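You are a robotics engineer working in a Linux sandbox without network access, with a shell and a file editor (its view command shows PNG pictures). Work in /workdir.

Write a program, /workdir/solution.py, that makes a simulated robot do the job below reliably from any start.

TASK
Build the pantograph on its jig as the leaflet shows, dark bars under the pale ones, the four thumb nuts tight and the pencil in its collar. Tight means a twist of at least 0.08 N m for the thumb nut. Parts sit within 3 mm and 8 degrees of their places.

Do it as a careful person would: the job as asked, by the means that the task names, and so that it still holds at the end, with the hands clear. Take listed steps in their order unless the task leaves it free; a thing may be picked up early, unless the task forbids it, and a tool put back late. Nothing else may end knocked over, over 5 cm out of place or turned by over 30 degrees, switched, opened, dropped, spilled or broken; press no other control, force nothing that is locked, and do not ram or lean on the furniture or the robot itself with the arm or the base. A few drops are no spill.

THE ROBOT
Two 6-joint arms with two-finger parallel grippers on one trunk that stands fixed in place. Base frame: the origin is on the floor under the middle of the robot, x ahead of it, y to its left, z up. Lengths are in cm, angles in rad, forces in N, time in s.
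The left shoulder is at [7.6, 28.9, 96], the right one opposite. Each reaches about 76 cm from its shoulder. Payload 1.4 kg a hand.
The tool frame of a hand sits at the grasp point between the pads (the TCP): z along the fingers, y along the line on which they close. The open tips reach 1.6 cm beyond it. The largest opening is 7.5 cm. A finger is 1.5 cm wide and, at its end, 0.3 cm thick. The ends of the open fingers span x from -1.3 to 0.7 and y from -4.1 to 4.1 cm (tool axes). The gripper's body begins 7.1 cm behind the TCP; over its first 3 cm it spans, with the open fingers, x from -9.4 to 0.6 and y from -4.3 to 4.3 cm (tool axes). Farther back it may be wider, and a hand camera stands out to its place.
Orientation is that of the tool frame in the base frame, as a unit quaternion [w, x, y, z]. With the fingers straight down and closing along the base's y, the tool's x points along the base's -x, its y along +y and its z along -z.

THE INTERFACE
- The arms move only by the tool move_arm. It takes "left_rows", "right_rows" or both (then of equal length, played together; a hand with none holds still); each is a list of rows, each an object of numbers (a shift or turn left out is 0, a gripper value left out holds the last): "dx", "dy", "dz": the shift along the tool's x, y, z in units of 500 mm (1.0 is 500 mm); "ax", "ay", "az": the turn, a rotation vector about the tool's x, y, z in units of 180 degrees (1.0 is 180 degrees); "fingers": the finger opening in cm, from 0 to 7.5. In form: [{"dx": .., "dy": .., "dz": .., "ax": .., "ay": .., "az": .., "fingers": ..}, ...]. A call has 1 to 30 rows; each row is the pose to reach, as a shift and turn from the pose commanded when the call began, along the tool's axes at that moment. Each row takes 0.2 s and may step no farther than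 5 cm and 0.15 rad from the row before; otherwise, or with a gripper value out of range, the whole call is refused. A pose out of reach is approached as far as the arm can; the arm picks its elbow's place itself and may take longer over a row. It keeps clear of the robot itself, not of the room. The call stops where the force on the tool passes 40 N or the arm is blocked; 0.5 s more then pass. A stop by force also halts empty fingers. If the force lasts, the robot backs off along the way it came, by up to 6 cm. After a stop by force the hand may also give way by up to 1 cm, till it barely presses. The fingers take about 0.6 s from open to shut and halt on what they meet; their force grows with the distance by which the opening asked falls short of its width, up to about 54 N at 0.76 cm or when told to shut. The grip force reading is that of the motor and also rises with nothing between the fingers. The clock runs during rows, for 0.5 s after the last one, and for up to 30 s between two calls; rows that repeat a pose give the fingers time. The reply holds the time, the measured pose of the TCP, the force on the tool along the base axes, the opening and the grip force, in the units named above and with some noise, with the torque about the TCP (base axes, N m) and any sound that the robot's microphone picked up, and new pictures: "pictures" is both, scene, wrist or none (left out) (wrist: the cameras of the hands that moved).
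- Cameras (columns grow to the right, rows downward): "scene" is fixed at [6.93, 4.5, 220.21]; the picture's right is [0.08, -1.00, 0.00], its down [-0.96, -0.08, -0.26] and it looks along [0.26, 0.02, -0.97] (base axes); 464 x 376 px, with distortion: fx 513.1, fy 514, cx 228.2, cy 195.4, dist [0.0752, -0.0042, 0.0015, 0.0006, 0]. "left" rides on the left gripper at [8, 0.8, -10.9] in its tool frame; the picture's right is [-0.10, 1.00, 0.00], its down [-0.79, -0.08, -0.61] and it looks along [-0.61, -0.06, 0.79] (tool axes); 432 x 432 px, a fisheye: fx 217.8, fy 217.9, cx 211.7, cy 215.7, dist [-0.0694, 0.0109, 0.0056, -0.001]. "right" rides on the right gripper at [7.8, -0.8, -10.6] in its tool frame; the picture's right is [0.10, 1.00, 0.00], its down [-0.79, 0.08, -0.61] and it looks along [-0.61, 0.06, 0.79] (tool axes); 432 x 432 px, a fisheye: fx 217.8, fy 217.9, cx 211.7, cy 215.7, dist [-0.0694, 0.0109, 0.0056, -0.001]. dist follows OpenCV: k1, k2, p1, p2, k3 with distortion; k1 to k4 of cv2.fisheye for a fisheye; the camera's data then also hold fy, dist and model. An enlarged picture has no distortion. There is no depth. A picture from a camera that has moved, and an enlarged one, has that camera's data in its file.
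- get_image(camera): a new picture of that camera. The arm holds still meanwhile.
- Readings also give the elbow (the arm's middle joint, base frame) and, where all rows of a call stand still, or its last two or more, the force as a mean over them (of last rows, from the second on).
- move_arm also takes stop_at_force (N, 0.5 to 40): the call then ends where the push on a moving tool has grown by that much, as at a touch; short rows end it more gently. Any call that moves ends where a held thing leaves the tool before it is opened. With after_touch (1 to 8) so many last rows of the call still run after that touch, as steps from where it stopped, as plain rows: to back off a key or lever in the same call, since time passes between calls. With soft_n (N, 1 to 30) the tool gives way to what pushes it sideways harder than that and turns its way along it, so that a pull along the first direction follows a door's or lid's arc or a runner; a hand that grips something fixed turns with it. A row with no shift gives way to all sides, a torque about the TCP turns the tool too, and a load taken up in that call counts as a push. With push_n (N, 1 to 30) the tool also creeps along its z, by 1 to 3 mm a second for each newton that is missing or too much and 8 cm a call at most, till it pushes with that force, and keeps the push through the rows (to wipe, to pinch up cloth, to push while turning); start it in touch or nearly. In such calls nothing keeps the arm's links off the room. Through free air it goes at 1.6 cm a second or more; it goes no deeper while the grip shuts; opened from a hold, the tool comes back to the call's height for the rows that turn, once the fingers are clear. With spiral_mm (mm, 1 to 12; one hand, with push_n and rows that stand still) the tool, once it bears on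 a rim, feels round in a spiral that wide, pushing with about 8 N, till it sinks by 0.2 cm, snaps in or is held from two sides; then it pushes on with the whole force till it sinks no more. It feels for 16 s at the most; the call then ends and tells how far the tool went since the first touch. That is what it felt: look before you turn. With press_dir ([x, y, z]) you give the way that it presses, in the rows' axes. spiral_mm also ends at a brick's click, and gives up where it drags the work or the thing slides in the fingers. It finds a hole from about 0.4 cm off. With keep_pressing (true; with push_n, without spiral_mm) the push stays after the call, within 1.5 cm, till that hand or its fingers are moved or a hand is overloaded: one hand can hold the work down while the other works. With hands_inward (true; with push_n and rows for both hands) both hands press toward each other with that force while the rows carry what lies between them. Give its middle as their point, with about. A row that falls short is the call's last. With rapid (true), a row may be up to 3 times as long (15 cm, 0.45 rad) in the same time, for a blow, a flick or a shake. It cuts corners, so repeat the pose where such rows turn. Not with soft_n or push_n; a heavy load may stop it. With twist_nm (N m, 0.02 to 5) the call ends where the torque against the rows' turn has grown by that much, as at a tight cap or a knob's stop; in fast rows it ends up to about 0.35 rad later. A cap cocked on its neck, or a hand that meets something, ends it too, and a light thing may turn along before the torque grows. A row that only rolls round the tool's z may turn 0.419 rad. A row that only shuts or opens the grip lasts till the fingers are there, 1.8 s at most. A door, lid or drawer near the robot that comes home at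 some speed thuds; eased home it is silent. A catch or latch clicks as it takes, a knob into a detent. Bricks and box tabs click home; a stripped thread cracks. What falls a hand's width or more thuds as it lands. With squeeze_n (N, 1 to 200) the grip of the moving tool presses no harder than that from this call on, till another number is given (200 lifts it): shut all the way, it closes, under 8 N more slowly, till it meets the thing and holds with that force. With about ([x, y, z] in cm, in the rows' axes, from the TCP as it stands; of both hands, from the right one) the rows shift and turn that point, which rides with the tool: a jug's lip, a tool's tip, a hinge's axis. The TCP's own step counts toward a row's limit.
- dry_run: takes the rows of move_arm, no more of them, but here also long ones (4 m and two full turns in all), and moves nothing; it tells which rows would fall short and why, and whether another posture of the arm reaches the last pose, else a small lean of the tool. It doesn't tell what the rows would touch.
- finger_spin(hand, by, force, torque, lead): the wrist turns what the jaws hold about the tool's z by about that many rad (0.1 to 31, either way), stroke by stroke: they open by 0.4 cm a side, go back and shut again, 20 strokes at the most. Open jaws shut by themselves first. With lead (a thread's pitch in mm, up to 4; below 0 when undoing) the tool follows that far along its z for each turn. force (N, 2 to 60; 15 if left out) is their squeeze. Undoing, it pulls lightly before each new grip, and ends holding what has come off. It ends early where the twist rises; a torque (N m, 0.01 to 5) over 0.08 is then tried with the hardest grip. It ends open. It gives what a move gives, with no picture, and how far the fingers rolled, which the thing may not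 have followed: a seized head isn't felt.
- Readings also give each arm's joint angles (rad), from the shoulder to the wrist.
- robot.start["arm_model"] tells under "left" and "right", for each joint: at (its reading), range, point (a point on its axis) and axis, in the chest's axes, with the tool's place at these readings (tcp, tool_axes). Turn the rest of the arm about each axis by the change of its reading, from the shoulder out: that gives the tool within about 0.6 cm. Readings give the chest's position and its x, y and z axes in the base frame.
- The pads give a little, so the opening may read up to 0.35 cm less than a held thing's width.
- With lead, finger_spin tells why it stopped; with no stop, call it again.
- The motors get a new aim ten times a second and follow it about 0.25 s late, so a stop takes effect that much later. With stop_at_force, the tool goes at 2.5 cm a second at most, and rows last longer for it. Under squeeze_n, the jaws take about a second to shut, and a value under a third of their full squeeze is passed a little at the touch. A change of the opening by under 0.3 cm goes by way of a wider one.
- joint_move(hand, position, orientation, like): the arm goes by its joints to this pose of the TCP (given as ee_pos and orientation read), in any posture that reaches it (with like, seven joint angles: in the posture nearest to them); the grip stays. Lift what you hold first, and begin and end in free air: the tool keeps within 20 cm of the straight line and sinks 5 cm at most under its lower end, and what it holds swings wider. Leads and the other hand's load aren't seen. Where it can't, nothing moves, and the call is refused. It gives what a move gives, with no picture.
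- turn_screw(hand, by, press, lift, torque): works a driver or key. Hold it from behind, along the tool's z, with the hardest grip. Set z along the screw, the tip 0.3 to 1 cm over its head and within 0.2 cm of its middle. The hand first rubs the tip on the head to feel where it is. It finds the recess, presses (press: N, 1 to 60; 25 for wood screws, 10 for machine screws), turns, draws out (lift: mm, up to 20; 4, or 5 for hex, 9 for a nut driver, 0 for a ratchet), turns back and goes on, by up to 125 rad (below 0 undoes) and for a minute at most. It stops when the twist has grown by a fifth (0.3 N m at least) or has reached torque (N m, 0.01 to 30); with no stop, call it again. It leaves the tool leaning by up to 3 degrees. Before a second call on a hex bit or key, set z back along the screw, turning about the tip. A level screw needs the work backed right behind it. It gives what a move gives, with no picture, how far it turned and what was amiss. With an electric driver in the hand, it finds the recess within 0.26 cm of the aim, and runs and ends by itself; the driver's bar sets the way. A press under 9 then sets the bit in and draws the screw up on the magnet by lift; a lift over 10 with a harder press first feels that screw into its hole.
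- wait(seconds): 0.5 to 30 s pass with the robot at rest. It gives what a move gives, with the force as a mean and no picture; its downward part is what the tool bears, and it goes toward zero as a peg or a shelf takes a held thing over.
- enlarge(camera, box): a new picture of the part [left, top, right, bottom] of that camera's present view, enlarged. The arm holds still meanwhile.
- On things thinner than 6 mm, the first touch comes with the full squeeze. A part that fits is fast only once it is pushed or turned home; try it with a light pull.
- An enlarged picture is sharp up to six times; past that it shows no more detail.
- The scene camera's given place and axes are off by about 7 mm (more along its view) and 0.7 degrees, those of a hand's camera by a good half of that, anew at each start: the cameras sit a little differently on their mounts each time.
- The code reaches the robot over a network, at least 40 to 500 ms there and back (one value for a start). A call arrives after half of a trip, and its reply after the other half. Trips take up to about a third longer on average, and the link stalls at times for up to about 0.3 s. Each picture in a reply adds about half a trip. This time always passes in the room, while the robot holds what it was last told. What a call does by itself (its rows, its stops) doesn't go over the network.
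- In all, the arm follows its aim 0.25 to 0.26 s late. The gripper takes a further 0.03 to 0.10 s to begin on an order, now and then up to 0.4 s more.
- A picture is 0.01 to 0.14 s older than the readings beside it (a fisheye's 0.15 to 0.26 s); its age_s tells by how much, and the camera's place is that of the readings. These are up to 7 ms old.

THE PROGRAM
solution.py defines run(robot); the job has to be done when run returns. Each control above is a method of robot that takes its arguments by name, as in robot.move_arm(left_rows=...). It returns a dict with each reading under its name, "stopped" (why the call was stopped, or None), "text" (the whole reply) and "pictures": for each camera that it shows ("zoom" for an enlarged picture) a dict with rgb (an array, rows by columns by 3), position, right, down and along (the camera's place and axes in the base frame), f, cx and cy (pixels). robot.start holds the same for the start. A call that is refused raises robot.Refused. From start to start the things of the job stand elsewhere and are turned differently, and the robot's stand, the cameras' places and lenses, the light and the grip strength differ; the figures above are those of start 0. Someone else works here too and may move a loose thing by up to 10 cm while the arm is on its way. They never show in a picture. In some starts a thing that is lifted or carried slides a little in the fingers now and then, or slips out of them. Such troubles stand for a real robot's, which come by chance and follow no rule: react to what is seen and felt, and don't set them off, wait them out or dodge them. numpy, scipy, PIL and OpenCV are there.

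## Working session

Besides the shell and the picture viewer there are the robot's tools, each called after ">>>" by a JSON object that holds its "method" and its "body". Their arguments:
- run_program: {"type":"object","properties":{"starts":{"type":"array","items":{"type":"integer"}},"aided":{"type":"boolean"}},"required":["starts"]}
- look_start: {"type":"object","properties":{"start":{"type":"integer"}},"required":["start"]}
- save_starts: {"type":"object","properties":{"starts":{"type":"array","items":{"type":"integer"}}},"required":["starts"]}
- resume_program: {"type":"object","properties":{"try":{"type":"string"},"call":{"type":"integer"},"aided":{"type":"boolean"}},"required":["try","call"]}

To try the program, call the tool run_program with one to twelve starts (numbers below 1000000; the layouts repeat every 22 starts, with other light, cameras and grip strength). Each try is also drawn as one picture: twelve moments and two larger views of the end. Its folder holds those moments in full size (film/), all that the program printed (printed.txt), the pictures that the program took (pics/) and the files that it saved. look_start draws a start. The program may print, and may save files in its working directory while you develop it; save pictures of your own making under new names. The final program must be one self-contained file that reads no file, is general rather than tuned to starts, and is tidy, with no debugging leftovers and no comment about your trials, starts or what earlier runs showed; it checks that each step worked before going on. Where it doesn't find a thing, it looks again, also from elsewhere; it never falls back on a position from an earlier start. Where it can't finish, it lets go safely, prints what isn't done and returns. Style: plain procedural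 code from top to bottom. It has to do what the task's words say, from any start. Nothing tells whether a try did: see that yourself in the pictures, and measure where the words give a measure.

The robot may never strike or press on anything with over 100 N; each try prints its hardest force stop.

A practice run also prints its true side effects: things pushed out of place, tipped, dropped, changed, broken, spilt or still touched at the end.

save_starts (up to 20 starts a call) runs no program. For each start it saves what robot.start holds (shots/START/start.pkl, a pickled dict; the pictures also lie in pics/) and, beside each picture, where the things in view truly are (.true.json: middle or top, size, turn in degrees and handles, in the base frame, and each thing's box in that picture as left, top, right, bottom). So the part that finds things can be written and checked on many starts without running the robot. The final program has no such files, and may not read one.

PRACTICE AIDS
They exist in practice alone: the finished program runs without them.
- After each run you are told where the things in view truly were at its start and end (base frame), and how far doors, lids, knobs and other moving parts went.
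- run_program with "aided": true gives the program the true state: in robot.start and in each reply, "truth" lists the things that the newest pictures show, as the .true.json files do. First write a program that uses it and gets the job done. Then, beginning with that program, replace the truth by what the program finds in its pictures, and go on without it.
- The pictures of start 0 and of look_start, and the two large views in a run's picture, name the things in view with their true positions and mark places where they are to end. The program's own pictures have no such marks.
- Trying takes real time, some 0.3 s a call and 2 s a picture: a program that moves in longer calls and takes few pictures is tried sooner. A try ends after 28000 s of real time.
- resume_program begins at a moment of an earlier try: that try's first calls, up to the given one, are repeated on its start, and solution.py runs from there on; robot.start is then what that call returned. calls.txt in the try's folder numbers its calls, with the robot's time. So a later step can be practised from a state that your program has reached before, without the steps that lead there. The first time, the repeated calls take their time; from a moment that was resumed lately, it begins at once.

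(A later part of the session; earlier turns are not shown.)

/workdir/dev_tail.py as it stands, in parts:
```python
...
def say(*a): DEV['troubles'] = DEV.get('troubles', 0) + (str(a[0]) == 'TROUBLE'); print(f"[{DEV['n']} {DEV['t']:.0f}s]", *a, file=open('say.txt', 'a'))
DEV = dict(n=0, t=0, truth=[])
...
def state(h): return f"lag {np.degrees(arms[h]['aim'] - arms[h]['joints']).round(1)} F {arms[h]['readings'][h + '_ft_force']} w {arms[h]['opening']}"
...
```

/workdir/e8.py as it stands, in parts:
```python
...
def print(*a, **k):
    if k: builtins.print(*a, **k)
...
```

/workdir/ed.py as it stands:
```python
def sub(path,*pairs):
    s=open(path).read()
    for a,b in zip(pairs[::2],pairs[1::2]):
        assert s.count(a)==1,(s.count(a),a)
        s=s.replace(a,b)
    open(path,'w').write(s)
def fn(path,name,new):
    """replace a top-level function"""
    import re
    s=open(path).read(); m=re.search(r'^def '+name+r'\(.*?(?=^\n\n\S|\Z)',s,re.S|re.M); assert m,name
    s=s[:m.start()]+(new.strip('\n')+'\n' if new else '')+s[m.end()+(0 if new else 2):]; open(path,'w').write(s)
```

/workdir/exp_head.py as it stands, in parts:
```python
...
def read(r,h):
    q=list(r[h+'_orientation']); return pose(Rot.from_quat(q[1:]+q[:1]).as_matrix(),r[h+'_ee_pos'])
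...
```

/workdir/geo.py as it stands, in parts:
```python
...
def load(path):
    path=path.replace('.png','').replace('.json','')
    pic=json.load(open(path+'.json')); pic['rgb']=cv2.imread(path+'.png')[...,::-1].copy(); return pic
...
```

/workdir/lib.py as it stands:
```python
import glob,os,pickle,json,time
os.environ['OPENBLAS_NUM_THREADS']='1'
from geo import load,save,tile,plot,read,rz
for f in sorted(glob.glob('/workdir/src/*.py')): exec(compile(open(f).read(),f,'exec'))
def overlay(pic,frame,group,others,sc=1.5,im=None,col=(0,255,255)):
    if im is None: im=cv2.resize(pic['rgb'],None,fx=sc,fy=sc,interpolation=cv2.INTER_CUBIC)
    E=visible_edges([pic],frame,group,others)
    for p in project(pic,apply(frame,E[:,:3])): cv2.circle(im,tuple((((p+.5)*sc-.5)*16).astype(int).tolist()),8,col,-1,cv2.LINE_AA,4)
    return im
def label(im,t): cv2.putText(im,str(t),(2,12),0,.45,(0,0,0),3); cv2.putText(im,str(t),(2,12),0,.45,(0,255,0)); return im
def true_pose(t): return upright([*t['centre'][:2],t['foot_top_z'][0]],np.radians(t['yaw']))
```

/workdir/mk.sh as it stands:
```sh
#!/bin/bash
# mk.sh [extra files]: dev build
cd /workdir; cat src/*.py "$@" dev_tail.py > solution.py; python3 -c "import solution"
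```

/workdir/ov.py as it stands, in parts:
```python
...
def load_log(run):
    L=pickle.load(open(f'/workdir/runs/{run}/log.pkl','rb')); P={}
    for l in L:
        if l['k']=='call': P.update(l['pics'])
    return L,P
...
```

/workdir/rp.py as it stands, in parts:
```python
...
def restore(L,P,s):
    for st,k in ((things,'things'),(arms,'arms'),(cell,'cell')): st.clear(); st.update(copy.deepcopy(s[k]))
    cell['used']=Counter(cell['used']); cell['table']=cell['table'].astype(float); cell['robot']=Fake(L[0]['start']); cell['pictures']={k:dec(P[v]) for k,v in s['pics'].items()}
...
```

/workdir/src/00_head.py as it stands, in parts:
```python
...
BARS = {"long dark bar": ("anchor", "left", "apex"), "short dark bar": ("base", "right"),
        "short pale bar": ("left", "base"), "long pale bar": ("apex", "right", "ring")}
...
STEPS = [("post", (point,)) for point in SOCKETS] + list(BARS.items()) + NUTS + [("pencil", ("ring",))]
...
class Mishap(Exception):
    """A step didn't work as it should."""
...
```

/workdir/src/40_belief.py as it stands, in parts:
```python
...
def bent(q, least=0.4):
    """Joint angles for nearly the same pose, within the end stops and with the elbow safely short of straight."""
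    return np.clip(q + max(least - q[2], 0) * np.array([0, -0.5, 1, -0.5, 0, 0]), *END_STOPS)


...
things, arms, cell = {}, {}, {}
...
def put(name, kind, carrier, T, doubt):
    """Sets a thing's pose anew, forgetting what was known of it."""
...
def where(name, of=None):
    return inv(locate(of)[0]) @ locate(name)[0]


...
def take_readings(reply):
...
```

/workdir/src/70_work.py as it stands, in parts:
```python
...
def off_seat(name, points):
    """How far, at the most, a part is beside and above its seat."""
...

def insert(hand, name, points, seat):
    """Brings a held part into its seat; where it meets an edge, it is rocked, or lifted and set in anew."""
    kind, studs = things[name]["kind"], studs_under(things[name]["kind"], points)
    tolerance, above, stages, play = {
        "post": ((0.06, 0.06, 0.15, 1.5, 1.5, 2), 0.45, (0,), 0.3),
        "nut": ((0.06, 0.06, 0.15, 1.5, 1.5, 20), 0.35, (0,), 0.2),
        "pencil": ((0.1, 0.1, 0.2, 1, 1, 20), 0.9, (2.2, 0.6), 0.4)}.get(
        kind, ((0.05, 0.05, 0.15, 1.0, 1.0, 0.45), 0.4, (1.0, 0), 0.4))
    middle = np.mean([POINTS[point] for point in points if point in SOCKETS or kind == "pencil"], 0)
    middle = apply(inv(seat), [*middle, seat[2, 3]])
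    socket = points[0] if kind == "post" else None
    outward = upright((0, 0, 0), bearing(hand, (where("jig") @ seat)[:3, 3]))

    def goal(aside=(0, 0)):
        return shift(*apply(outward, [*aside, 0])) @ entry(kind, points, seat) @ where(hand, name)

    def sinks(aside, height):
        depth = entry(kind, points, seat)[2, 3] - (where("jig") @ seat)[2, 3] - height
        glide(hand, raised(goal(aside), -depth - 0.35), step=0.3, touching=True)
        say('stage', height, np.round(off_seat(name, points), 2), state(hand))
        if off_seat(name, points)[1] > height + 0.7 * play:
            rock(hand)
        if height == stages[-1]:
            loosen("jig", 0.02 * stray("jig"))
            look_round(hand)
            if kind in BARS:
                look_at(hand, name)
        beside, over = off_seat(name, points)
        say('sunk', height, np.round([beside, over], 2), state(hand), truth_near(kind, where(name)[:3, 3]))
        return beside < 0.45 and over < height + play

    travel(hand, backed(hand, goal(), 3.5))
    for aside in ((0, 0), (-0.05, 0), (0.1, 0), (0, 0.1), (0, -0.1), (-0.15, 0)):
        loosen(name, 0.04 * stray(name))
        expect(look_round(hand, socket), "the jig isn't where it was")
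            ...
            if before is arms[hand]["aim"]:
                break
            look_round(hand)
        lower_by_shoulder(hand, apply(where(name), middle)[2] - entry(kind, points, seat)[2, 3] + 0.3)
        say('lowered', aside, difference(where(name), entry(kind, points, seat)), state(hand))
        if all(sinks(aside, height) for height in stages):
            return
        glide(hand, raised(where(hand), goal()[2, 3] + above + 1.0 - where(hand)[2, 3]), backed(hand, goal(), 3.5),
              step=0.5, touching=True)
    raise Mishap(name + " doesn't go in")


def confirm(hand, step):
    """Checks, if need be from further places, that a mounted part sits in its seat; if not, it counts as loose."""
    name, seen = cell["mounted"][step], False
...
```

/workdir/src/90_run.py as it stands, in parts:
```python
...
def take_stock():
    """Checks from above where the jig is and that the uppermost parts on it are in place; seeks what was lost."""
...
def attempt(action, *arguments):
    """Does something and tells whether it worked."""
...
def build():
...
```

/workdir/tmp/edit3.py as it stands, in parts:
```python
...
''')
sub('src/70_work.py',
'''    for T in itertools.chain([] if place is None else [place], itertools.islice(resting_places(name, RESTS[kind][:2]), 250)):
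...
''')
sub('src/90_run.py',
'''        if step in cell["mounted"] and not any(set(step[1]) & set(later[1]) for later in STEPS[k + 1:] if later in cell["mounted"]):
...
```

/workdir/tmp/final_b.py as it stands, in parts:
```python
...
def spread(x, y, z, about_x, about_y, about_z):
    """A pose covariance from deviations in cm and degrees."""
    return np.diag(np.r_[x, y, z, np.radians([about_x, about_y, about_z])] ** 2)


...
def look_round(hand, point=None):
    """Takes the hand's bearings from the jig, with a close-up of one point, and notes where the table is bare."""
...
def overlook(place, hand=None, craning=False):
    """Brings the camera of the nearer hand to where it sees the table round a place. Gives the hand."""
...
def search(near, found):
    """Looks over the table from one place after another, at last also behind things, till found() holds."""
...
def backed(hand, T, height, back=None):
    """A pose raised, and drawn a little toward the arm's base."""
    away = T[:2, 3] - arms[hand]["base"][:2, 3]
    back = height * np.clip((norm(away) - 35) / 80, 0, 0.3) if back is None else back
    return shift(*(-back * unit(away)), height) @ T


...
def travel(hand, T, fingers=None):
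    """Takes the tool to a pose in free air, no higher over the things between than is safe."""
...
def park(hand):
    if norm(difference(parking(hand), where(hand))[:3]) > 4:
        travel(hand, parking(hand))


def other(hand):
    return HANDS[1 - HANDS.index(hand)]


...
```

```bash
cd /workdir; cat > t67.py <<'EOF'
import glob,re,collections
res=collections.defaultdict(list)
for f in sorted(glob.glob('runs/02[0-9]_*/say.txt')+glob.glob('runs/01[6-9]_*/say.txt')):
    cur=None
    for l in open(f):
        m=re.search(r"PLAN \('([a-z ]+)'",l)
        if m: cur=[m.group(1),f.split('/')[1],[]]; res[cur[0]].append(cur)
        if cur and 'lowered' in l: cur[2].append([' '.join(l.split('[')[2].split(']')[0].split()[:3])])
        if cur and ' stage ' in l and cur[2]: cur[2][-1].append('st'+l.split('stage ')[1].split(' lag')[0])
        if cur and ' sunk ' in l and cur[2]: cur[2][-1].append(l.split('sunk ')[1].split(' lag')[0])
for k,v in res.items():
    if 'bar' in k:
        print(k)
        for c in v:
            if c[2] and (float(c[2][0][0].split()[2])>-0.3 or 'long dark' in k): print('   ',c[1],len(c[2]),*c[2][0])
EOF
python3 t67.py; for f in runs/029_start*/say.txt runs/027_start*/say.txt; do tail -n 1 $f; done; python3 ov.py 029_start257 3 1.4 r261 r263 r295 r318 r370 r372
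```

```text
long dark bar
    016_start68 1 -0.166 -0.026 -0.307 st1.0 [0.13 0.32] 1.0 [0.13 0.32] st0 [0.1  0.01] 0 [0.1  0.03]
    016_start71 1 -0.296 -0.006 -0.421 st1.0 [0.09 0.6 ] 1.0 [0.09 0.6 ] st0 [0.06 0.  ] 0 [0.06 0.02]
    016_start77 2 0.09 -0.112 0.537 st1.0 [1.29 2.93] 1.0 [1.29 2.92]
    016_start78 1 -0.105 -0.016 -0.192 st1.0 [0.05 0.61] 1.0 [0.05 0.61] st0 [0.08 0.05] 0 [0.1  0.07]
    016_start80 1 -0.223 0.051 -0.532 st1.0 [0.12 0.67] 1.0 [0.12 0.67] st0 [0.05 0.1 ] 0 [0.02 0.14]
    016_start81 1 -0.226 0.077 -0.523 st1.0 [0.15 0.58] 1.0 [0.15 0.58] st0 [0.07 0.  ] 0 [0.05 0.  ]
    016_start82 1 0.151 0.096 0.033 st1.0 [0.04 0.69] 1.0 [0.04 0.69] st0 [0.05 0.09] 0 [0.05 0.03]
    016_start83 1 -0.147 0.121 -0.328 st1.0 [0.11 0.74] 1.0 [0.11 0.74] st0 [0.16 0.03] 0 [0.08 0.02]
    016_start84 1 -0.109 0.123 -0.815 st1.0 [0.07 0.57] 1.0 [0.07 0.57] st0 [0.02 0.08] 0 [0.06 0.07]
    018_start103 1 -0.101 0.036 -0.354 st1.0 [0.05 0.53] 1.0 [0.05 0.53] st0 [0.02 0.09] 0 [0.06 0.05]
    018_start104 1 -0.443 0.131 -0.903 st1.0 [0.12 0.7 ] 1.0 [0.12 0.7 ] st0 [ 0.06 -0.01] 0 [0.06 0.07]
    018_start105 1 -0.13 0.047 -0.466 st1.0 [0.12 0.67] 1.0 [0.12 0.67] st0 [0.12 0.02] 0 [0.12 0.04]
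    018_start108 1 -0.203 -0.089 -0.378 st1.0 [0.06 0.66] 1.0 [0.06 0.66] st0 [0.01 0.06] 0 [0.05 0.1 ]
    018_start88 1 -0.07 0.102 -0.269 st1.0 [0.08 0.66] 1.0 [0.08 0.66] st0 [0.11 0.05] 0 [0.04 0.04]
    018_start90 1 -0.111 -0.182 -0.453 st1.0 [0.05 0.48] 1.0 [0.05 0.48] st0 [0.05 0.13] 0 [0.03 0.11]
    018_start93 1 -0.139 -0.039 -0.377 st1.0 [0.19 0.59] 1.0 [0.19 0.59] st0 [0.15 0.02] 0 [0.14 0.05]
    018_start95 1 -0.141 0.147 -0.211 st1.0 [0.13 1.32] 1.0 [0.15 0.59] st0 [0.02 0.24] 0 [0.05 0.18]
    018_start99 2 -0.098 0.044 -0.348 st1.0 [0.08 1.54] 1.0 [0.18 1.47]
    019_start112 1 -0.278 -0.143 -0.673 st1.0 [0.07 0.86] 1.0 [0.07 0.86] st0 [0.05 0.07] 0 [0.1  0.05]
    019_start114 1 -0.142 0.118 -0.412 st1.0 [0.06 0.61] 1.0 [0.06 0.61] st0 [ 0.06 -0.  ] 0 [0.08 0.02]
    019_start115 1 -0.155 0.002 -0.273 st1.0 [0.08 0.7 ] 1.0 [0.08 0.7 ] st0 [0.07 0.  ] 0 [0.09 0.02]
    019_start116 1 -0.279 -0.058 -0.407 st1.0 [0.13 1.1 ] 1.0 [0.13 1.1 ] st0 [0.15 0.13] 0 [0.12 0.09]
    019_start118 1 -0.115 0.062 -0.177 st1.0 [0.02 0.86] 1.0 [0.02 0.86] st0 [ 0.06 -0.01] 0 [ 0.04 -0.02]
    019_start121 1 -0.262 0.193 -0.662 st1.0 [0.07 0.23] 1.0 [0.07 0.23] st0 [0.22 0.04] 0 [0.08 0.08]
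    019_start125 1 0.064 -0.011 -0.122 st1.0 [0.09 0.68] 1.0 [0.09 0.68] st0 [0.07 0.03] 0 [0.06 0.  ]
    019_start126 1 -0.157 0.153 -0.365 st1.0 [0.11 0.84] 1.0 [0.11 0.84] st0 [0.14 0.1 ] 0 [0.12 0.05]
    019_start127 1 -0.178 0.113 -0.522 st1.0 [0.06 0.7 ] 1.0 [0.06 0.7 ] st0 [0.06 0.01] 0 [0.1  0.03]
    019_start128 2 0.206 -0.006 0.023 st1.0 [0.56 2.34] 1.0 [0.54 2.3 ]
    019_start129 1 -0.167 0.118 -0.638 st1.0 [0.08 0.76] 1.0 [0.08 0.76] st0 [0.11 0.03] 0 [0.1  0.01]
    019_start130 1 -0.103 -0.028 -0.187 st1.0 [0.06 0.59] 1.0 [0.06 0.59] st0 [ 0.07 -0.03] 0 [0.1  0.01]
    022_start132 1 -0.115 0.085 -0.373 st1.0 [0.05 0.5 ] 1.0 [0.05 0.5 ] st0 [0.06 0.1 ] 0 [0.06 0.1 ]
    022_start135 1 -0.185 0.094 -0.55 st1.0 [0.05 0.65] 1.0 [0.05 0.65] st0 [0.06 0.11] 0 [0.04 0.08]
    022_start139 1 -0.105 0.069 -0.386 st1.0 [0.09 0.73] 1.0 [0.09 0.73] st0 [0.09 0.08] 0 [0.09 0.06]
    022_start142 1 0.022 0.206 -0.315 st1.0 [0.12 0.75] 1.0 [0.12 0.75] st0 [0.15 0.07] 0 [0.12 0.07]
    022_start146 1 -0.009 0.03 -0.228 st1.0 [0.03 0.56] 1.0 [0.03 0.56] st0 [0.1  0.03] 0 [0.1  0.03]
    022_start147 1 -0.099 -0.005 -0.355 st1.0 [0.13 0.87] 1.0 [0.13 0.87] st0 [0.07 0.06] 0 [0.08 0.05]
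    022_start153 1 -0.146 -0.029 -0.262 st1.0 [0.07 0.82] 1.0 [0.07 0.82] st0 [0.05 0.14] 0 [0.06 0.14]
    022_start172 1 -0.145 -0.04 -0.434 st1.0 [0.1  0.47] 1.0 [0.1  0.47] st0 [ 0.14 -0.01] 0 [0.11 0.03]
    023_start154 1 -0.141 0.134 -0.439 st1.0 [0.09 0.61] 1.0 [0.09 0.61] st0 [0.06 0.05] 0 [0.09 0.08]
    023_start155 1 -0.176 0.118 -0.435 st1.0 [0.11 0.57] 1.0 [0.11 0.57] st0 [0.07 0.07] 0 [0.1  0.06]
    023_start157 1 -0.174 0.128 -0.292 st1.0 [0.09 0.4 ] 1.0 [0.09 0.4 ] st0 [0.11 0.06] 0 [0.1  0.05]
    023_start161 1 -0.079 0.024 -0.288 st1.0 [0.05 0.69] 1.0 [0.05 0.69] st0 [0.05 0.04] 0 [0.06 0.04]
    023_start163 1 -0.171 0.028 -0.369 st1.0 [0.04 0.71] 1.0 [0.04 0.71] st0 [0.07 0.07] 0 [0.08 0.05]
    023_start164 1 -0.124 0.071 -0.433 st1.0 [0.07 0.69] 1.0 [0.07 0.69] st0 [0.06 0.12] 0 [0.04 0.1 ]
    023_start166 1 -0.117 -0.037 -0.21 st1.0 [0.04 0.62] 1.0 [0.04 0.62] st0 [0.06 0.07] 0 [0.07 0.09]
    023_start167 1 -0.099 0.123 -0.153 st1.0 [0.06 0.77] 1.0 [0.06 0.77] st0 [ 0.12 -0.03] 0 [0.09 0.01]
    023_start168 1 -0.132 -0.267 -0.08 st1.0 [0.07 0.98] 1.0 [0.07 0.98] st0 [0.17 0.34] 0 [ 0.1  -0.02]
    023_start171 1 -0.184 0.011 -0.468 st1.0 [0.04 0.59] 1.0 [0.04 0.59] st0 [0.1  0.01] 0 [0.13 0.02]
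    023_start175 1 -0.119 0.134 -0.465 st1.0 [0.05 0.75] 1.0 [0.05 0.75] st0 [0.05 0.1 ] 0 [0.08 0.1 ]
    023_start194 1 0.021 0.096 -0.199 st1.0 [0.14 0.36] 1.0 [0.14 0.36] st0 [0.08 0.05] 0 [0.07 0.08]
    029_start249 1 -0.142 0.139 -0.738 st1.0 [0.07 0.63] 1.0 [0.07 0.63] st0 [0.08 0.1 ] 0 [0.11 0.07]
    029_start254 1 -0.129 -0.036 -0.299 st1.0 [0.14 0.84] 1.0 [0.14 0.84] st0 [0.19 0.02] 0 [0.16 0.05]
    029_start257 5 -0.313 0.157 -0.856 st1.0 [0.33 1.08] 1.0 [0.33 1.08] st0 [0.3  0.94] 0 [0.1  0.83]
    029_start263 1 -0.051 0.065 -0.255 st1.0 [0.1  0.56] 1.0 [0.1  0.56] st0 [0.06 0.17] 0 [0.02 0.19]
short dark bar
    016_start68 1 -0.057 -0.037 -0.215 st1.0 [0.06 0.79] 1.0 [0.06 0.79] st0 [ 0.07 -0.02] 0 [0.08 0.  ]
    016_start77 1 -0.088 0.075 -0.101 st1.0 [0.12 0.56] 1.0 [0.12 0.56] st0 [ 0.03 -0.06] 0 [ 0.04 -0.02]
    016_start78 1 -0.12 -0.061 0.007 st1.0 [0.16 0.75] 1.0 [0.16 0.75] st0 [0.1  0.03] 0 [0.08 0.01]
    016_start81 1 -0.084 0.01 -0.146 st1.0 [0.15 0.21] 1.0 [0.15 0.21] st0 [0.06 0.  ] 0 [ 0.02 -0.01]
    016_start82 1 0.034 -0.253 0.256 st1.0 [0.12 0.46] 1.0 [0.12 0.46] st0 [0.13 0.02] 0 [0.11 0.01]
    016_start83 1 -0.018 -0.031 -0.061 st1.0 [0.21 0.84] 1.0 [0.21 0.84] st0 [0.09 0.04] 0 [0.08 0.04]
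    016_start84 1 0.01 -0.08 0.1 st1.0 [0.08 0.83] 1.0 [0.08 0.83] st0 [ 0.1  -0.01] 0 [0.12 0.03]
    018_start103 1 -0.04 -0.032 -0.167 st1.0 [0.19 0.4 ] 1.0 [0.19 0.4 ] st0 [ 0.08 -0.01] 0 [ 0.06 -0.02]
    018_start104 1 -0.02 -0.021 -0.204 st1.0 [0.03 0.64] 1.0 [0.03 0.64] st0 [ 0.07 -0.07] 0 [ 0.06 -0.  ]
    018_start105 1 -0.133 -0.048 -0.249 st1.0 [0.08 0.67] 1.0 [0.08 0.67] st0 [ 0.16 -0.08] 0 [ 0.15 -0.06]
    018_start95 1 -0.009 0.126 -0.28 st1.0 [0.14 0.95] 1.0 [0.14 0.95] st0 [0.08 0.03] 0 [0.11 0.01]
    018_start99 1 -0.003 -0.005 -0.028 st1.0 [0.16 0.95] 1.0 [0.16 0.95] st0 [ 0.11 -0.05] 0 [ 0.13 -0.01]
    019_start115 1 -0.082 -0.044 -0.084 st1.0 [0.08 0.71] 1.0 [0.08 0.71] st0 [0.08 0.  ] 0 [0.07 0.03]
    019_start118 1 -0.078 0.056 -0.266 st1.0 [0.04 0.74] 1.0 [0.04 0.74] st0 [ 0.07 -0.11] 0 [ 0.09 -0.03]
    019_start125 1 -0.072 0.059 -0.244 st1.0 [0.11 0.69] 1.0 [0.11 0.69] st0 [0.11 0.02] 0 [ 0.08 -0.01]
    019_start127 1 -0.051 0.003 -0.214 st1.0 [0.06 0.71] 1.0 [0.06 0.71] st0 [ 0.06 -0.  ] 0 [0.08 0.01]
    019_start129 1 0.059 0.061 -0.079 st1.0 [0.12 1.07] 1.0 [0.12 1.07] st0 [0.04 0.02] 0 [0.08 0.01]
    022_start135 12 -0.039 0.03 -0.129 st1.0 [0.73 1.99] 1.0 [0.74 1.96]
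    022_start135 6 0.169 -0.303 0.064 st1.0 [0.55 2.02] 1.0 [0.58 1.98]
    022_start142 1 -0.135 -0.137 -0.07 st1.0 [0.21 1.02] 1.0 [0.21 1.02] st0 [ 0.09 -0.01] 0 [0.1  0.04]
    022_start172 1 0.003 0.037 -0.158 st1.0 [0.04 0.63] 1.0 [0.04 0.63] st0 [ 0.2  -0.03] 0 [0.11 0.02]
    023_start155 1 0.017 0.073 -0.145 st1.0 [0.19 0.43] 1.0 [0.19 0.43] st0 [0.08 0.01] 0 [0.06 0.02]
    023_start157 1 -0.053 0.111 -0.299 st1.0 [0.09 0.6 ] 1.0 [0.09 0.6 ] st0 [0.01 0.05] 0 [0.04 0.04]
    023_start161 1 -0.054 0.118 -0.275 st1.0 [0.06 0.47] 1.0 [0.06 0.47] st0 [ 0.07 -0.02] 0 [0.1  0.02]
    023_start163 1 -0.062 -0.003 -0.088 st1.0 [0.17 0.87] 1.0 [0.17 0.87] st0 [0.18 0.21] 0 [0.19 0.24]
    023_start166 1 -0.047 -0.018 -0.155 st1.0 [0.05 0.78] 1.0 [0.05 0.78] st0 [ 0.03 -0.02] 0 [ 0.06 -0.02]
    023_start167 1 -0.076 0.006 -0.133 st1.0 [0.09 0.84] 1.0 [0.09 0.84] st0 [ 0.07 -0.05] 0 [ 0.12 -0.03]
    023_start175 1 -0.091 -0.042 -0.184 st1.0 [0.11 0.55] 1.0 [0.11 0.55] st0 [ 0.11 -0.  ] 0 [0.1 0. ]
    029_start254 1 0.02 0.006 -0.015 st1.0 [0.1  0.43] 1.0 [0.1  0.43] st0 [ 0.08 -0.  ] 0 [0.07 0.02]
    029_start263 1 0.064 0.126 -0.296 st1.0 [0.24 0.41] 1.0 [0.24 0.41] st0 [ 0.06 -0.01] 0 [ 0.03 -0.01]
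short pale bar
    016_start68 1 -0.062 0.016 -0.22 st1.0 [0.12 0.68] 1.0 [0.12 0.68] st0 [ 0.17 -0.02] 0 [0.16 0.02]
    016_start71 1 -0.125 -0.002 -0.221 st1.0 [0.04 0.69] 1.0 [0.04 0.69] st0 [0.09 0.06] 0 [0.08 0.07]
    016_start77 1 0.101 0.106 0.258 st1.0 [0.09 0.66] 1.0 [0.09 0.66] st0 [0.06 0.03] 0 [0.08 0.02]
    016_start81 1 -0.027 0.001 0.242 st1.0 [0.36 1.58] 1.0 [0.16 0.65] st0 [0.09 0.06] 0 [0.08 0.08]
    016_start83 1 -0.077 -0.002 -0.026 st1.0 [0.07 0.62] 1.0 [0.07 0.62] st0 [0.08 0.05] 0 [0.09 0.08]
    018_start104 1 -0.05 -0.046 -0.173 st1.0 [0.13 0.71] 1.0 [0.13 0.71] st0 [0.09 0.15] 0 [0.11 0.13]
    018_start105 1 -0.118 -0.022 -0.159 st1.0 [0.06 0.91] 1.0 [0.06 0.91] st0 [0.04 0.09] 0 [0.04 0.09]
    018_start88 1 -0.054 0.059 -0.147 st1.0 [0.1  0.39] 1.0 [0.1  0.39] st0 [0.03 0.03] 0 [0.06 0.05]
    018_start93 1 -0.097 -0.031 -0.121 st1.0 [0.07 0.59] 1.0 [0.07 0.59] st0 [0.06 0.05] 0 [0.07 0.07]
    018_start95 1 0.11 -0.213 0.148 st1.0 [0.13 0.65] 1.0 [0.13 0.65] st0 [0.11 0.09] 0 [0.1  0.08]
    019_start112 1 -0.118 -0.015 -0.212 st1.0 [0.12 0.73] 1.0 [0.12 0.73] st0 [ 0.13 -0.02] 0 [ 0.15 -0.  ]
    019_start115 1 -0.124 -0.055 -0.126 st1.0 [0.07 0.58] 1.0 [0.07 0.58] st0 [0.06 0.05] 0 [0.08 0.06]
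    019_start118 1 -0.118 0.035 -0.169 st1.0 [0.07 0.65] 1.0 [0.07 0.65] st0 [ 0.15 -0.01] 0 [0.03 0.04]
    019_start128 1 -0.032 0.104 -0.127 st1.0 [0.06 0.37] 1.0 [0.06 0.37] st0 [0.09 0.09] 0 [0.12 0.09]
    019_start130 1 -0.227 -0.025 -0.277 st1.0 [0.04 0.62] 1.0 [0.04 0.62] st0 [0.05 0.02] 0 [0.03 0.04]
    022_start132 1 -0.183 0.096 -0.103 st1.0 [0.13 0.85] 1.0 [0.13 0.85] st0 [0.09 0.06] 0 [0.09 0.07]
    022_start142 1 -0.033 0.038 -0.069 st1.0 [0.12 0.69] 1.0 [0.12 0.69] st0 [0.13 0.  ] 0 [0.09 0.04]
    022_start146 1 -0.064 0.073 -0.116 st1.0 [0.13 0.77] 1.0 [0.13 0.77] st0 [0.05 0.05] 0 [0.01 0.08]
    022_start153 1 -0.098 0.013 -0.114 st1.0 [0.03 0.83] 1.0 [0.03 0.83] st0 [0.05 0.03] 0 [0.05 0.08]
    023_start157 1 -0.082 0.135 -0.207 st1.0 [0.04 0.57] 1.0 [0.04 0.57] st0 [0.07 0.02] 0 [0.09 0.02]
    023_start161 1 0.157 -0.288 0.128 st1.0 [0.48 1.68] 1.0 [0.19 1.36] st0 [0.12 0.11] 0 [0.13 0.11]
    023_start163 1 -0.098 0.033 -0.221 st1.0 [0.06 0.67] 1.0 [0.06 0.67] st0 [0.12 0.09] 0 [0.08 0.09]
    023_start166 1 -0.041 -0.04 -0.169 st1.0 [0.13 0.67] 1.0 [0.13 0.67] st0 [ 0.08 -0.01] 0 [0.12 0.  ]
    023_start168 1 -0.108 0.028 -0.274 st1.0 [0.08 0.72] 1.0 [0.08 0.72] st0 [0.05 0.07] 0 [0.09 0.1 ]
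    023_start171 1 0.196 0.04 -0.08 st1.0 [0.09 0.94] 1.0 [0.09 0.94] st0 [0.09 0.05] 0 [0.1  0.09]
    023_start175 1 -0.004 0.045 -0.038 st1.0 [0.03 0.71] 1.0 [0.03 0.71] st0 [0.02 0.08] 0 [0.07 0.1 ]
    029_start254 1 -0.103 0.035 -0.166 st1.0 [0.09 0.53] 1.0 [0.09 0.53] st0 [ 0.1  -0.02] 0 [0.1  0.01]
    029_start263 1 -0.095 0.049 -0.266 st1.0 [0.08 0.55] 1.0 [0.08 0.55] st0 [0.09 0.06] 0 [0.07 0.08]
long pale bar
    016_start68 1 -0.054 0.009 0.014 st1.0 [0.07 0.73] 1.0 [0.07 0.73] st0 [0.12 0.05] 0 [0.09 0.11]
    016_start71 1 -0.128 0.003 -0.294 st1.0 [0.04 0.66] 1.0 [0.04 0.66] st0 [0.09 0.08] 0 [0.07 0.08]
    016_start77 1 0.043 0.185 -0.066 st1.0 [0.03 0.54] 1.0 [0.03 0.54] st0 [0.04 0.08] 0 [0.08 0.07]
    016_start80 1 -0.084 -0.025 -0.172 st1.0 [0.17 0.77] 1.0 [0.17 0.77] st0 [0.17 0.04] 0 [0.14 0.03]
    016_start82 2 0.046 0.043 0.118 st1.0 [0.75 1.8 ] 1.0 [1.46 2.09]
    016_start83 1 -0.057 -0.017 -0.216 st1.0 [0.04 0.7 ] 1.0 [0.04 0.7 ] st0 [0.1  0.14] 0 [0.12 0.13]
    018_start103 1 -0.024 0.019 -0.17 st1.0 [0.07 0.58] 1.0 [0.07 0.58] st0 [ 0.12 -0.03] 0 [0.16 0.04]
    019_start114 1 -0.093 -0.01 -0.25 st1.0 [0.14 0.81] 1.0 [0.14 0.81] st0 [0.13 0.16] 0 [0.1  0.12]
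    019_start125 1 -0.121 0.04 -0.209 st1.0 [0.22 0.48] 1.0 [0.22 0.48] st0 [0.11 0.03] 0 [0.08 0.  ]
    019_start129 12 -0.03 -0.001 -0.036 st1.0 [0.05 1.56] 1.0 [0.12 1.52]
    019_start129 12 0.04 -0.008 -0.052 st1.0 [0.09 1.51] 1.0 [0.14 1.48]
    019_start129 12 -0.17 0.036 -0.057 st1.0 [0.13 1.6 ] 1.0 [0.17 1.55]
    022_start142 1 -0.07 -0.019 -0.225 st1.0 [0.06 0.53] 1.0 [0.06 0.53] st0 [0.07 0.02] 0 [0.04 0.02]
    023_start157 1 -0.049 -0.071 -0.196 st1.0 [0.07 0.7 ] 1.0 [0.07 0.7 ] st0 [ 0.07 -0.04] 0 [ 0.07 -0.01]
    023_start163 1 -0.155 -0.065 -0.259 st1.0 [0.09 0.77] 1.0 [0.09 0.77] st0 [ 0.09 -0.04] 0 [ 0.11 -0.02]
    023_start164 1 -0.067 -0.069 -0.267 st1.0 [0.04 0.74] 1.0 [0.04 0.74] st0 [0.1 0.1] 0 [0.1 0.1]
    023_start166 1 -0.047 -0.068 -0.233 st1.0 [0.14 0.87] 1.0 [0.14 0.87] st0 [0.14 0.05] 0 [0.13 0.07]
    023_start171 1 -0.115 -0.042 -0.262 st1.0 [0.1  0.75] 1.0 [0.1  0.75] st0 [0.09 0.01] 0 [0.09 0.02]
    029_start249 1 -0.032 0.048 -0.203 st1.0 [0.13 0.79] 1.0 [0.13 0.79] st0 [ 0.15 -0.02] 0 [ 0.19 -0.01]
[946 1670s] wall 3743.7877988815308 cpu 140.367491825
[1144 2509s] wall 5639.572642564774 cpu 198.619045489
[1272 2338s] wall 5252.086860895157 cpu 341.210358574
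[1051 2185s] wall 4576.7611520290375 cpu 154.518021983
[149 283s] wall 505.4633753299713 cpu 56.029299034
[149 350s] wall 567.1453127861023 cpu 56.99589109
[147 320s] wall 514.1801025867462 cpu 55.548185022
[150 288s] wall 518.5595698356628 cpu 59.667129205
[125 250s] wall 424.2274124622345 cpu 54.1439741
[142 300s] wall 506.16514229774475 cpu 55.786451637
[128 238s] wall 406.8203475475311 cpu 43.035965628
[133 282s] wall 451.58814120292664 cpu 45.721732283
[148 306s] wall 479.53481936454773 cpu 51.949016137
[122 218s] wall 373.5689640045166 cpu 41.055815562
```

View /workdir/tmp/a.png

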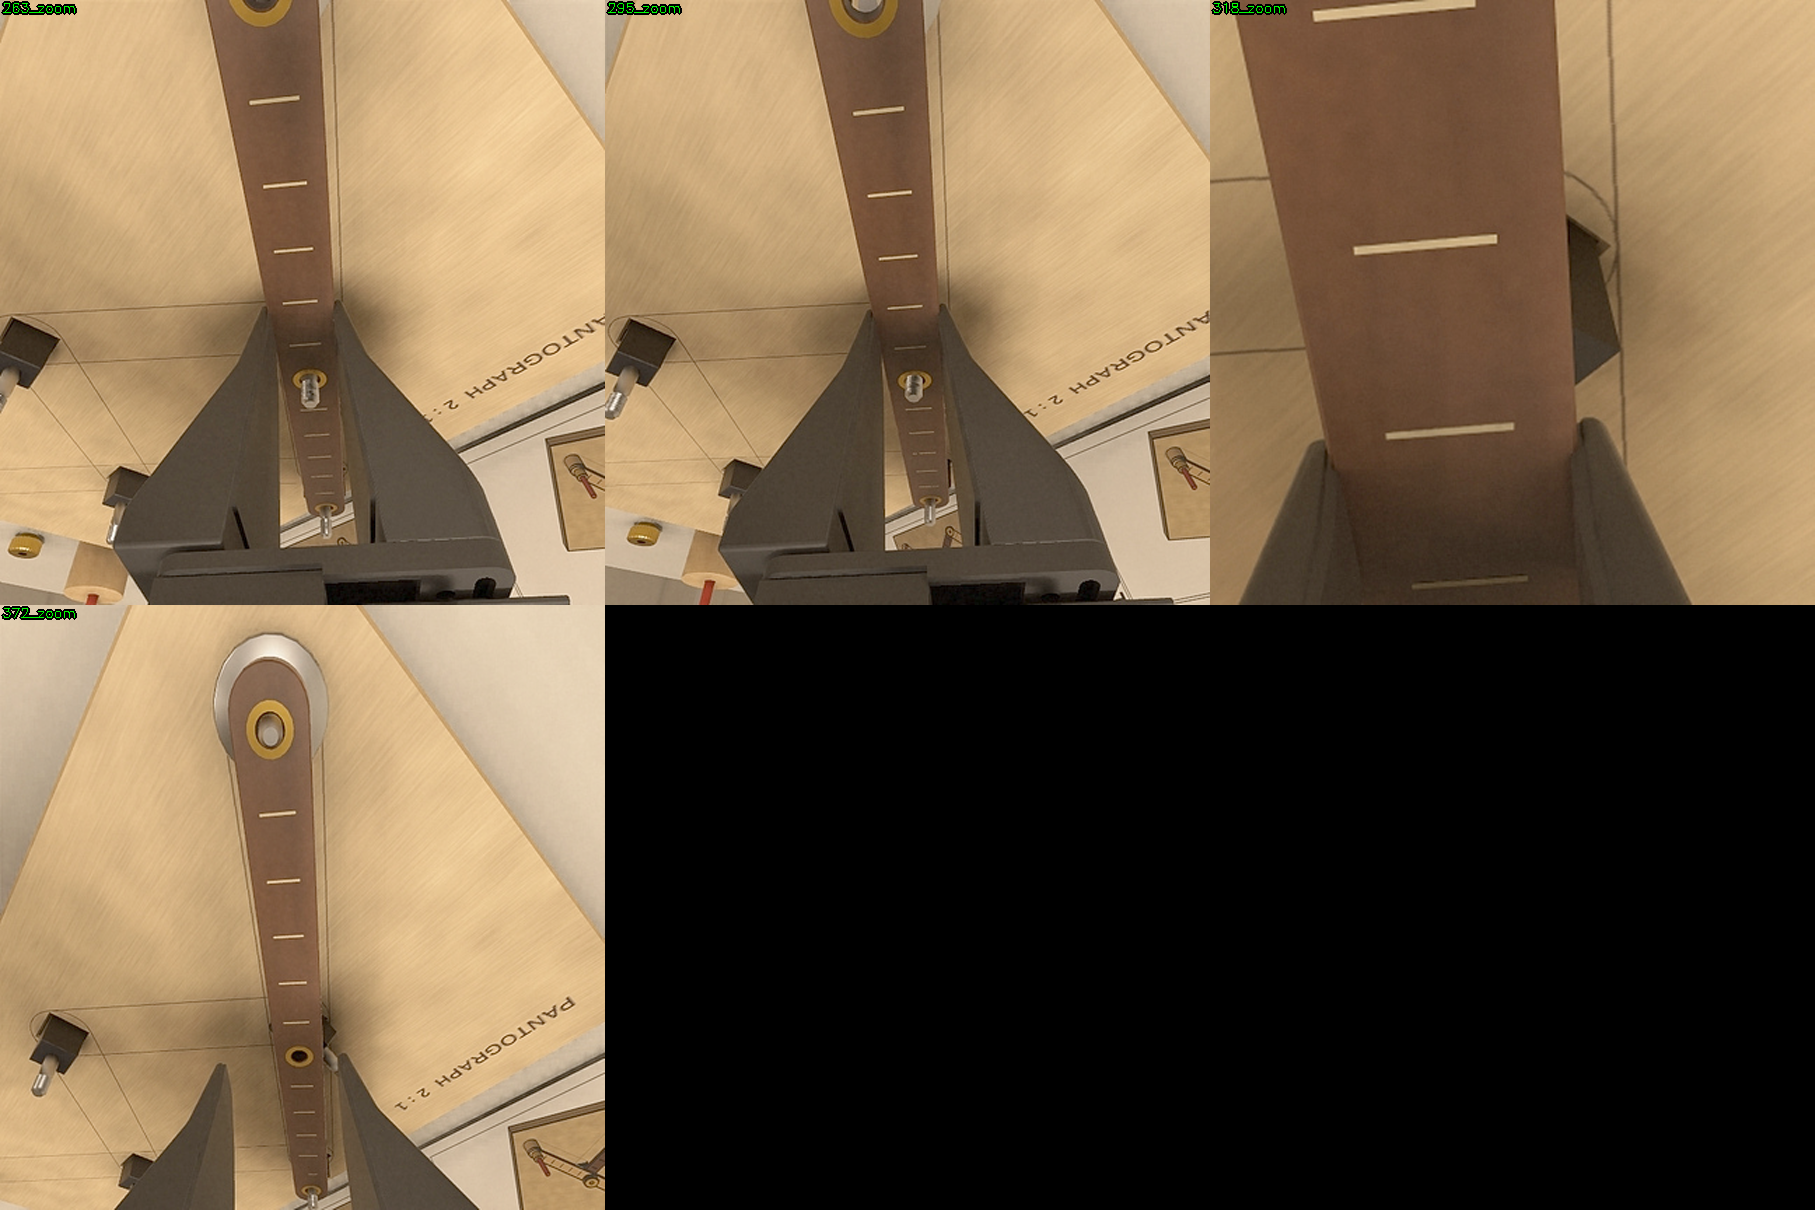

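```bash
cd /workdir; grep -n "def overlook" -A22 src/55_find.py; grep -n "def search" -A48 src/55_find.py; sed -n 165,225p src/40_belief.py; cat ed.py; cat e9.py | head -40
```

```text
225:def overlook(place, hand=None, craning=False):
226-    """Brings the camera of the nearer hand to where it sees the table round a place. Gives the hand."""
227-    hand = hand or nearer_hand(place)
228-    base = arms[hand]["base"][:2, 3]
229-    away = np.clip(place, [25, -60], [70, 60]) - base
230-    farther, height, tilt = (8, 25, 0.75) if craning else (0, 19, 0.3)
231-    tip = base + unit(away) * (np.clip(norm(away) - 6, 26, 48) + farther)
232-    park(other(hand))
233-    travel(hand, pinch([*tip, TABLE + height], bearing(hand, tip), tilt), None if arms[hand]["holds"] else 7.5)
234-    return hand
235-
236-
237-def find_jig(near):
238-    for offset, by in itertools.product(LOOKOUTS[:5], (None, *HANDS)):
239-        if by is None or offset == (0, 0):
240-            hand = overlook(near + offset, by)
241-            if any(identify(hand, "jig", "jig", place, yaw) for place, yaw in patches(hand, "jig")):
242-                return hand
243-    raise Mishap("the jig isn't to be seen")
244-
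245-
246-def search(near, found):
247-    """Looks over the table from one place after another, at last also behind things, till found() holds."""
246:def search(near, found):
247-    """Looks over the table from one place after another, at last also behind things, till found() holds."""
248-    for craning, offset in itertools.product((False, True), LOOKOUTS):
249-        if found():
250-            break
251-        hand = overlook(near + offset, craning=craning)
252-        look_round(hand)
253-        discover(hand)

def tool_at(hand, q, side):
    """Where the tool truly is at these readings of the joints."""
    return where(hand + " base") @ chain(q + error_terms(q, side) @ arms[hand]["errors"])[0] @ things[hand]["pose"]


def joints_for(hand, T, side=np.zeros(6)):
    """What the joints will read when the tool truly has this pose."""
    q = unchain(inv(things[hand + " base"]["pose"]) @ T @ inv(things[hand]["pose"]))
    return q - error_terms(q, side) @ arms[hand]["errors"]


def read_pose(reply, hand):
    w, x, y, z = reply[hand + "_orientation"]
    return pose(Rotation.from_quat([x, y, z, w]).as_matrix(), reply[hand + "_ee_pos"])


def read_joints(reply, hand, base):
    """The joints' readings, refined by the finer reading of the tool's pose."""
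    q = mirrored(hand, np.delete(reply[hand + "_joint angles"], 2))
    T, twists, _ = chain(q)
    weights = np.array([0.08, 0.08, 0.08, 0.8, 0.8, 0.8])
    J = weights[:, None] * (adjoint(shift(*-T[:3, 3])) @ twists)
    return q + np.linalg.solve(J.T @ J + np.eye(6), J.T @ (weights * difference(inv(base) @ read_pose(reply, hand), T)))


def take_readings(reply):
    for hand, arm in arms.items():
        if hand + "_ee_pos" not in reply:
            continue
        q = read_joints(reply, hand, arm["base"])
        way = np.maximum(abs(q - arm["joints"]) - 0.001, 0)
        if way.any() or arm["driven"]:
            arm["side"] = np.tanh((arm["aim"] + SAG - q) / (0.12 * FRICTION))
        arm.update(joints=q, opening=reply[hand + "_grip_width"], readings=reply, driven=False)
        kept, slack = np.exp(-way / 0.15), np.arange(6, 12) + arm["at"].start
        arm["errors"][6:12] *= kept
        cell["doubt"][slack] *= kept[:, None]
        cell["doubt"][:, slack] *= kept
        cell["doubt"][slack, slack] += (1 - kept ** 2) * np.radians(0.15) ** 2


def begin(robot):
    """Sets up the belief from the first readings."""
    for store in (things, arms, cell):
        store.clear()
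    cell.update(robot=robot, doubt=np.zeros((0, 0)), unknowns={}, pictures={}, mounted={}, used=Counter(),
                table=np.zeros((2, *CELLS)), block_offset=np.zeros(3))
    start = robot.start
    for hand in HANDS:
        base = shift(*start["arm_model"][hand]["point"][0][:2], round(start["chest position"][2], 1))
        q = read_joints(start, hand, base)
        deviations = np.radians(np.r_[1.4, 1.0, 1.0, 2.5, 2.7, 2.5, np.repeat([0.15, 0.05, 0.15], 6)])
        arms[hand] = dict(base=base, joints=q, aim=q, side=np.zeros(6), driven=False, adrift=True, holds=None,
                          friction=np.ones((2, 6)), at=new_unknowns(np.diag(deviations ** 2)),
                          errors=np.r_[np.zeros(12), -PLAY, np.zeros(6)])
        put(hand + " base", None, None, base, spread(0.7, 0.7, 0.4, 0.3, 0.3, 0.1))
        put(hand, "hand", hand + " base", pose(), spread(0.2, 0.2, 0.3, 0.3, 0.3, 0.1))
        put(hand + " camera", None, hand, inv(read_pose(start, hand)) @ given_camera(start["pictures"][hand]),
            spread(0.35, 0.35, 0.5, 0.35, 0.35, 0.35))
    take_readings(start)
def sub(path,*pairs):
    s=open(path).read()
    for a,b in zip(pairs[::2],pairs[1::2]):
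        assert s.count(a)==1,(s.count(a),a)
        s=s.replace(a,b)
    open(path,'w').write(s)
def fn(path,name,new):
    """replace a top-level function"""
    import re
    s=open(path).read(); m=re.search(r'^def '+name+r'\(.*?(?=^\n\n\S|\Z)',s,re.S|re.M); assert m,name
    s=s[:m.start()]+(new.strip('\n')+'\n' if new else '')+s[m.end()+(0 if new else 2):]; open(path,'w').write(s)


# ---- DEV: far nuts, block shift, check_rest
def one(n):
    for _ in range(4):
        if n not in things: take_stock()
        p = plan_move(n, where('jig') @ seat_of(things[n]['kind'], ('base',)))
        say('PLAN', n, p['key'], round(p['cost'], 1), round(p['to_grip'], 1), np.degrees(lean(where(n) @ p['grip'])).round())
        cell['used'].update([n, p['key']])
        if p['to_grip'] > 15 and shift_block(n): continue
        if np.isinf(p['cost']): return
        if attempt(pick, p['hand'], n, p['grip'], p['cost']):
            say('PICKED', state(p['hand']), arms[p['hand']]['joints'], truth_near(things[n]['kind'], where(n)[:3, 3]), where(n)[:3, 3]); return lay_down(p['hand'], p['stop'])
        clear_hands(); take_stock()
def build():
    global match
    d = lambda n: min(norm(where(n)[:2, 3] - arms[h]['base'][:2, 3]) for h in HANDS) + 50 * (where(n)[2, 2] < 0.9)
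    one(max([n for n in things if n.startswith('nut')], key=d))
    keep = check_rest
    def forced(hand, name):
        global match
        m = match
        def once(*a, **k):
            global match
            match = m; return (0,)
        match = once; T = where(name); out = keep(hand, name); match = m
        say('REST', name, out, difference(where(name), T)); return out
    globals()['check_rest'] = forced
    one(min([n for n in things if n.startswith('post')], key=lambda n: abs(d(n) - 40)))
    cell['mounted'].update(dict.fromkeys(STEPS, 0)); cell['tight'].add(0)
```

```bash
cd /workdir; cp -r src tmp/src_029; cat > tmp/ed30.py <<'EOF'
from ed import *
import re
w='src/70_work.py'; r='src/90_run.py'
def grab(path,name):
    s=open(path).read(); return re.search(r'^def '+name+r'\(.*?(?=^\n\n\S|\Z)',s,re.S|re.M).group(0)
conf=grab(w,'confirm'); stock=grab(r,'take_stock')
fn(w,'confirm',''); fn(r,'take_stock','')
sub(w,'def insert(hand',conf+'\n\n'+stock+'\n\n'+'def insert(hand',
'''    """Brings a held part into its seat; where it meets an edge, it is rocked, or lifted and set in anew."""
''','''    """Brings a held part into its seat; where it meets an edge, it is rocked, or lifted and set in anew.

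    A bar that binds with the studs well through it is left to settle, since lifting it could pull out the posts.
    """
''',
'''        return beside < 0.45 and over < height + play

    travel(hand, backed(hand, goal(), 3.5))
    for aside in ((0, 0), (-0.05, 0), (0.1, 0), (0, 0.1), (0, -0.1), (-0.15, 0)):
''','''        return beside < 0.45 and over < max(height + play, 1.0 * (kind in BARS))

    travel(hand, backed(hand, goal(), 3.5))
    for aside in ((0, 0), (-0.05, 0), (0.1, 0), (0, 0.1), (0, -0.1), (-0.15, 0)):
''',
'''              step=0.5, touching=True)
    raise Mishap(name + " doesn't go in")''','''              step=0.5, touching=True)
        if kind in BARS:
            take_stock()
            park(other(hand))
            travel(hand, backed(hand, goal(), 3.5))
    raise Mishap(name + " doesn't go in")''')
EOF
PYTHONPATH=. python3 tmp/ed30.py
cat > t68.py <<'EOF'
from rp import *
L,P=load_log('029_start257')
out={}
for n,nobs in ((263,263),(337,339)):
    s=copy.deepcopy([l for l in L if l['k']=='snap' and l['n']==372][-1])
    restore(L,P,s); cell['pictures']={}
    name='long dark bar'; step=(name,BARS[name]); del cell['mounted'][step]
    o=[l for l in L if l['k']=='obs' and l['n']==nobs and l['name']==name][-1]
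    T=inv(o['scene']['left'][2])@o['found']
    put(name,name,'left',T,spread(0.02,0.02,0.02,0.2,0.2,0.1))
    se=[l for l in L if l['k']=='send' and l['n']<=n and l['hand']=='left'][-1]
    r=[l for l in L if l['k']=='call' and l['n']==se['n']][-1]['r']
    arms['left'].update(holds=name,tries=1,aim=bent(se['aims'][-1][0]),driven=True); take_readings(r)
    t=[l for l in L if l['k']=='call' and l['n']<=n and 't' in l['r']][-1]['r']['t']
    print(n,se['n'],t,where(name)[:3,3],off_seat(name,BARS[name]),state('left'),arms['right']['adrift'],where('right')[:3,3], [l['n'] for l in L if l['k']=='send' and l['hand']=='right' and 200<l['n']<380])
    out[n]=copy.deepcopy((things,arms,{k:v for k,v in cell.items() if k!='robot'}))
pickle.dump(out,open('/workdir/tmp/resume257.pkl','wb'))
EOF
cat > e11.py <<'EOF'


# ---- DEV: resume in the long dark bar's insertion
def run(robot):
    import pickle
    n = 263 if robot.start.get('t', 0) < 450 else 337
    for store, saved in zip((things, arms, cell), pickle.load(open('/workdir/tmp/resume257.pkl', 'rb'))[n]):
        store.update(saved)
    cell['robot'] = robot
    say('RESUME', n)
    del STEPS[5:]
    if n == 263:
        real = insert
        def skip(*a): globals()['insert'] = real
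        globals()['insert'] = skip
    build()
    hand = overlook(where('jig')[:2, 3]); look_round(hand)
    for step in STEPS[:4]:
        attempt(confirm, hand, step)
    print('mounted', cell['mounted'])
EOF
./mk.sh; python3 t68.py; ./mk.sh e11.py
```

```text
Traceback (most recent call last):
  File "/workdir/t68.py", line 15, in <module>
    print(n,se['n'],t,where(name)[:3,3],off_seat(name,BARS[name]),state('left'),arms['right']['adrift'],where('right')[:3,3], [l['n'] for l in L if l['k']=='send' and l['hand']=='right' and 200<l['n']<380])
                                                                  ^^^^^
NameError: name 'state' is not defined. Did you mean: 'save'?
```

```bash
cd /workdir; sed -i "s/state('left')/np.degrees(arms['left']['aim']-arms['left']['joints'])/" t68.py; python3 t68.py; sed -n '261,264p;336,339p' runs/029_start257/calls.txt; python3 - <<'EOF'
import pickle
L=pickle.load(open('/workdir/runs/029_start257/log.pkl','rb'))
for l in L:
    if l['k']=='call' and l['n'] in (261,263,337): print(l['n'],l['name'],list(l['r']))
EOF
./mk.sh e11.py
```

```text
263 261 408.4 [56.592 14.547 77.919] (np.float64(0.08495312683525966), np.float64(0.7552345341254343)) [-0.121  2.023  0.604 -1.174  0.157  0.293] False [ 23.922 -39.924  95.714] [201, 204, 205, 206, 207, 209, 210, 211, 213, 214, 217]
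337 337 518.9 [55.821 14.913 83.049] (np.float64(0.8398925015802785), np.float64(5.55016105483508)) [-0.212 -0.363 -1.115  1.022 -0.132 -0.36 ] False [ 23.948 -39.856  95.691] [201, 204, 205, 206, 207, 209, 210, 211, 213, 214, 217]
261 408.4 s move_arm
262 408.7 s get_image
263 409.1 s enlarge
264 413.3 s move_arm
336 515.5 s move_arm
337 518.9 s move_arm
338 519.2 s get_image
339 519.5 s enlarge
261 move_arm ['stopped', 'text', 't', 'left_ee_pos', 'left_orientation', 'left_ft_force', 'left_ft_torque', 'left_grip_width', 'left_finger_force', 'left_joint angles', 'left_elbow', 'right_ee_pos', 'right_orientation', 'right_ft_force', 'right_ft_torque', 'right_grip_width', 'right_finger_force', 'right_joint angles', 'right_elbow', "left joints allow a turn about the tool's z of", 'chest position', 'chest axes', 'truth']
263 enlarge ['stopped', 'text', '1.52 times; it has an f, cx and cy of its own', 'truth']
337 move_arm ['stopped', 'text', 't', 'left_ee_pos', 'left_orientation', 'left_ft_force', 'left_ft_torque', 'left_grip_width', 'left_finger_force', 'left_joint angles', 'left_elbow', 'right_ee_pos', 'right_orientation', 'right_ft_force', 'right_ft_torque', 'right_grip_width', 'right_finger_force', 'right_joint angles', 'right_elbow', "left joints allow a turn about the tool's z of", 'chest position', 'chest axes', 'truth']
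```

```bash
cd /workdir; cat >> t68.py <<'EOF'
pickle.dump(L[0]['start'],open('/workdir/tmp/start257.pkl','wb'))
EOF
python3 t68.py >/dev/null; sed -i "s|    cell\['robot'\] = robot|    cell['robot'] = robot; robot.start = pickle.load(open('/workdir/tmp/start257.pkl', 'rb'))|" e11.py; ./mk.sh e11.py; mkdir -p tmp/w; cd tmp/w; rm -f say.txt; python3 - <<'EOF'
import sys,pickle; sys.path.insert(0,'/workdir')
import solution
class R:
    class Refused(Exception): pass
    def move_arm(s,**k): raise KeyboardInterrupt(str({a:len(b) if 'rows' in a else b for a,b in k.items()}))
    get_image=move_arm
for t in (408,519):
    r=R(); r.start=dict(t=t)
    try: solution.run(r)
    except KeyboardInterrupt as e: print('ok',e)
EOF
cat say.txt
```

```text
ok {'left_rows': 2}
ok {'left_rows': 5}
[0 0s] RESUME 263
[0 0s] wall 0.019192218780517578 cpu 0.680183525
[0 0s] RESUME 337
[0 0s] wall 0.05983114242553711 cpu 0.741205839
```

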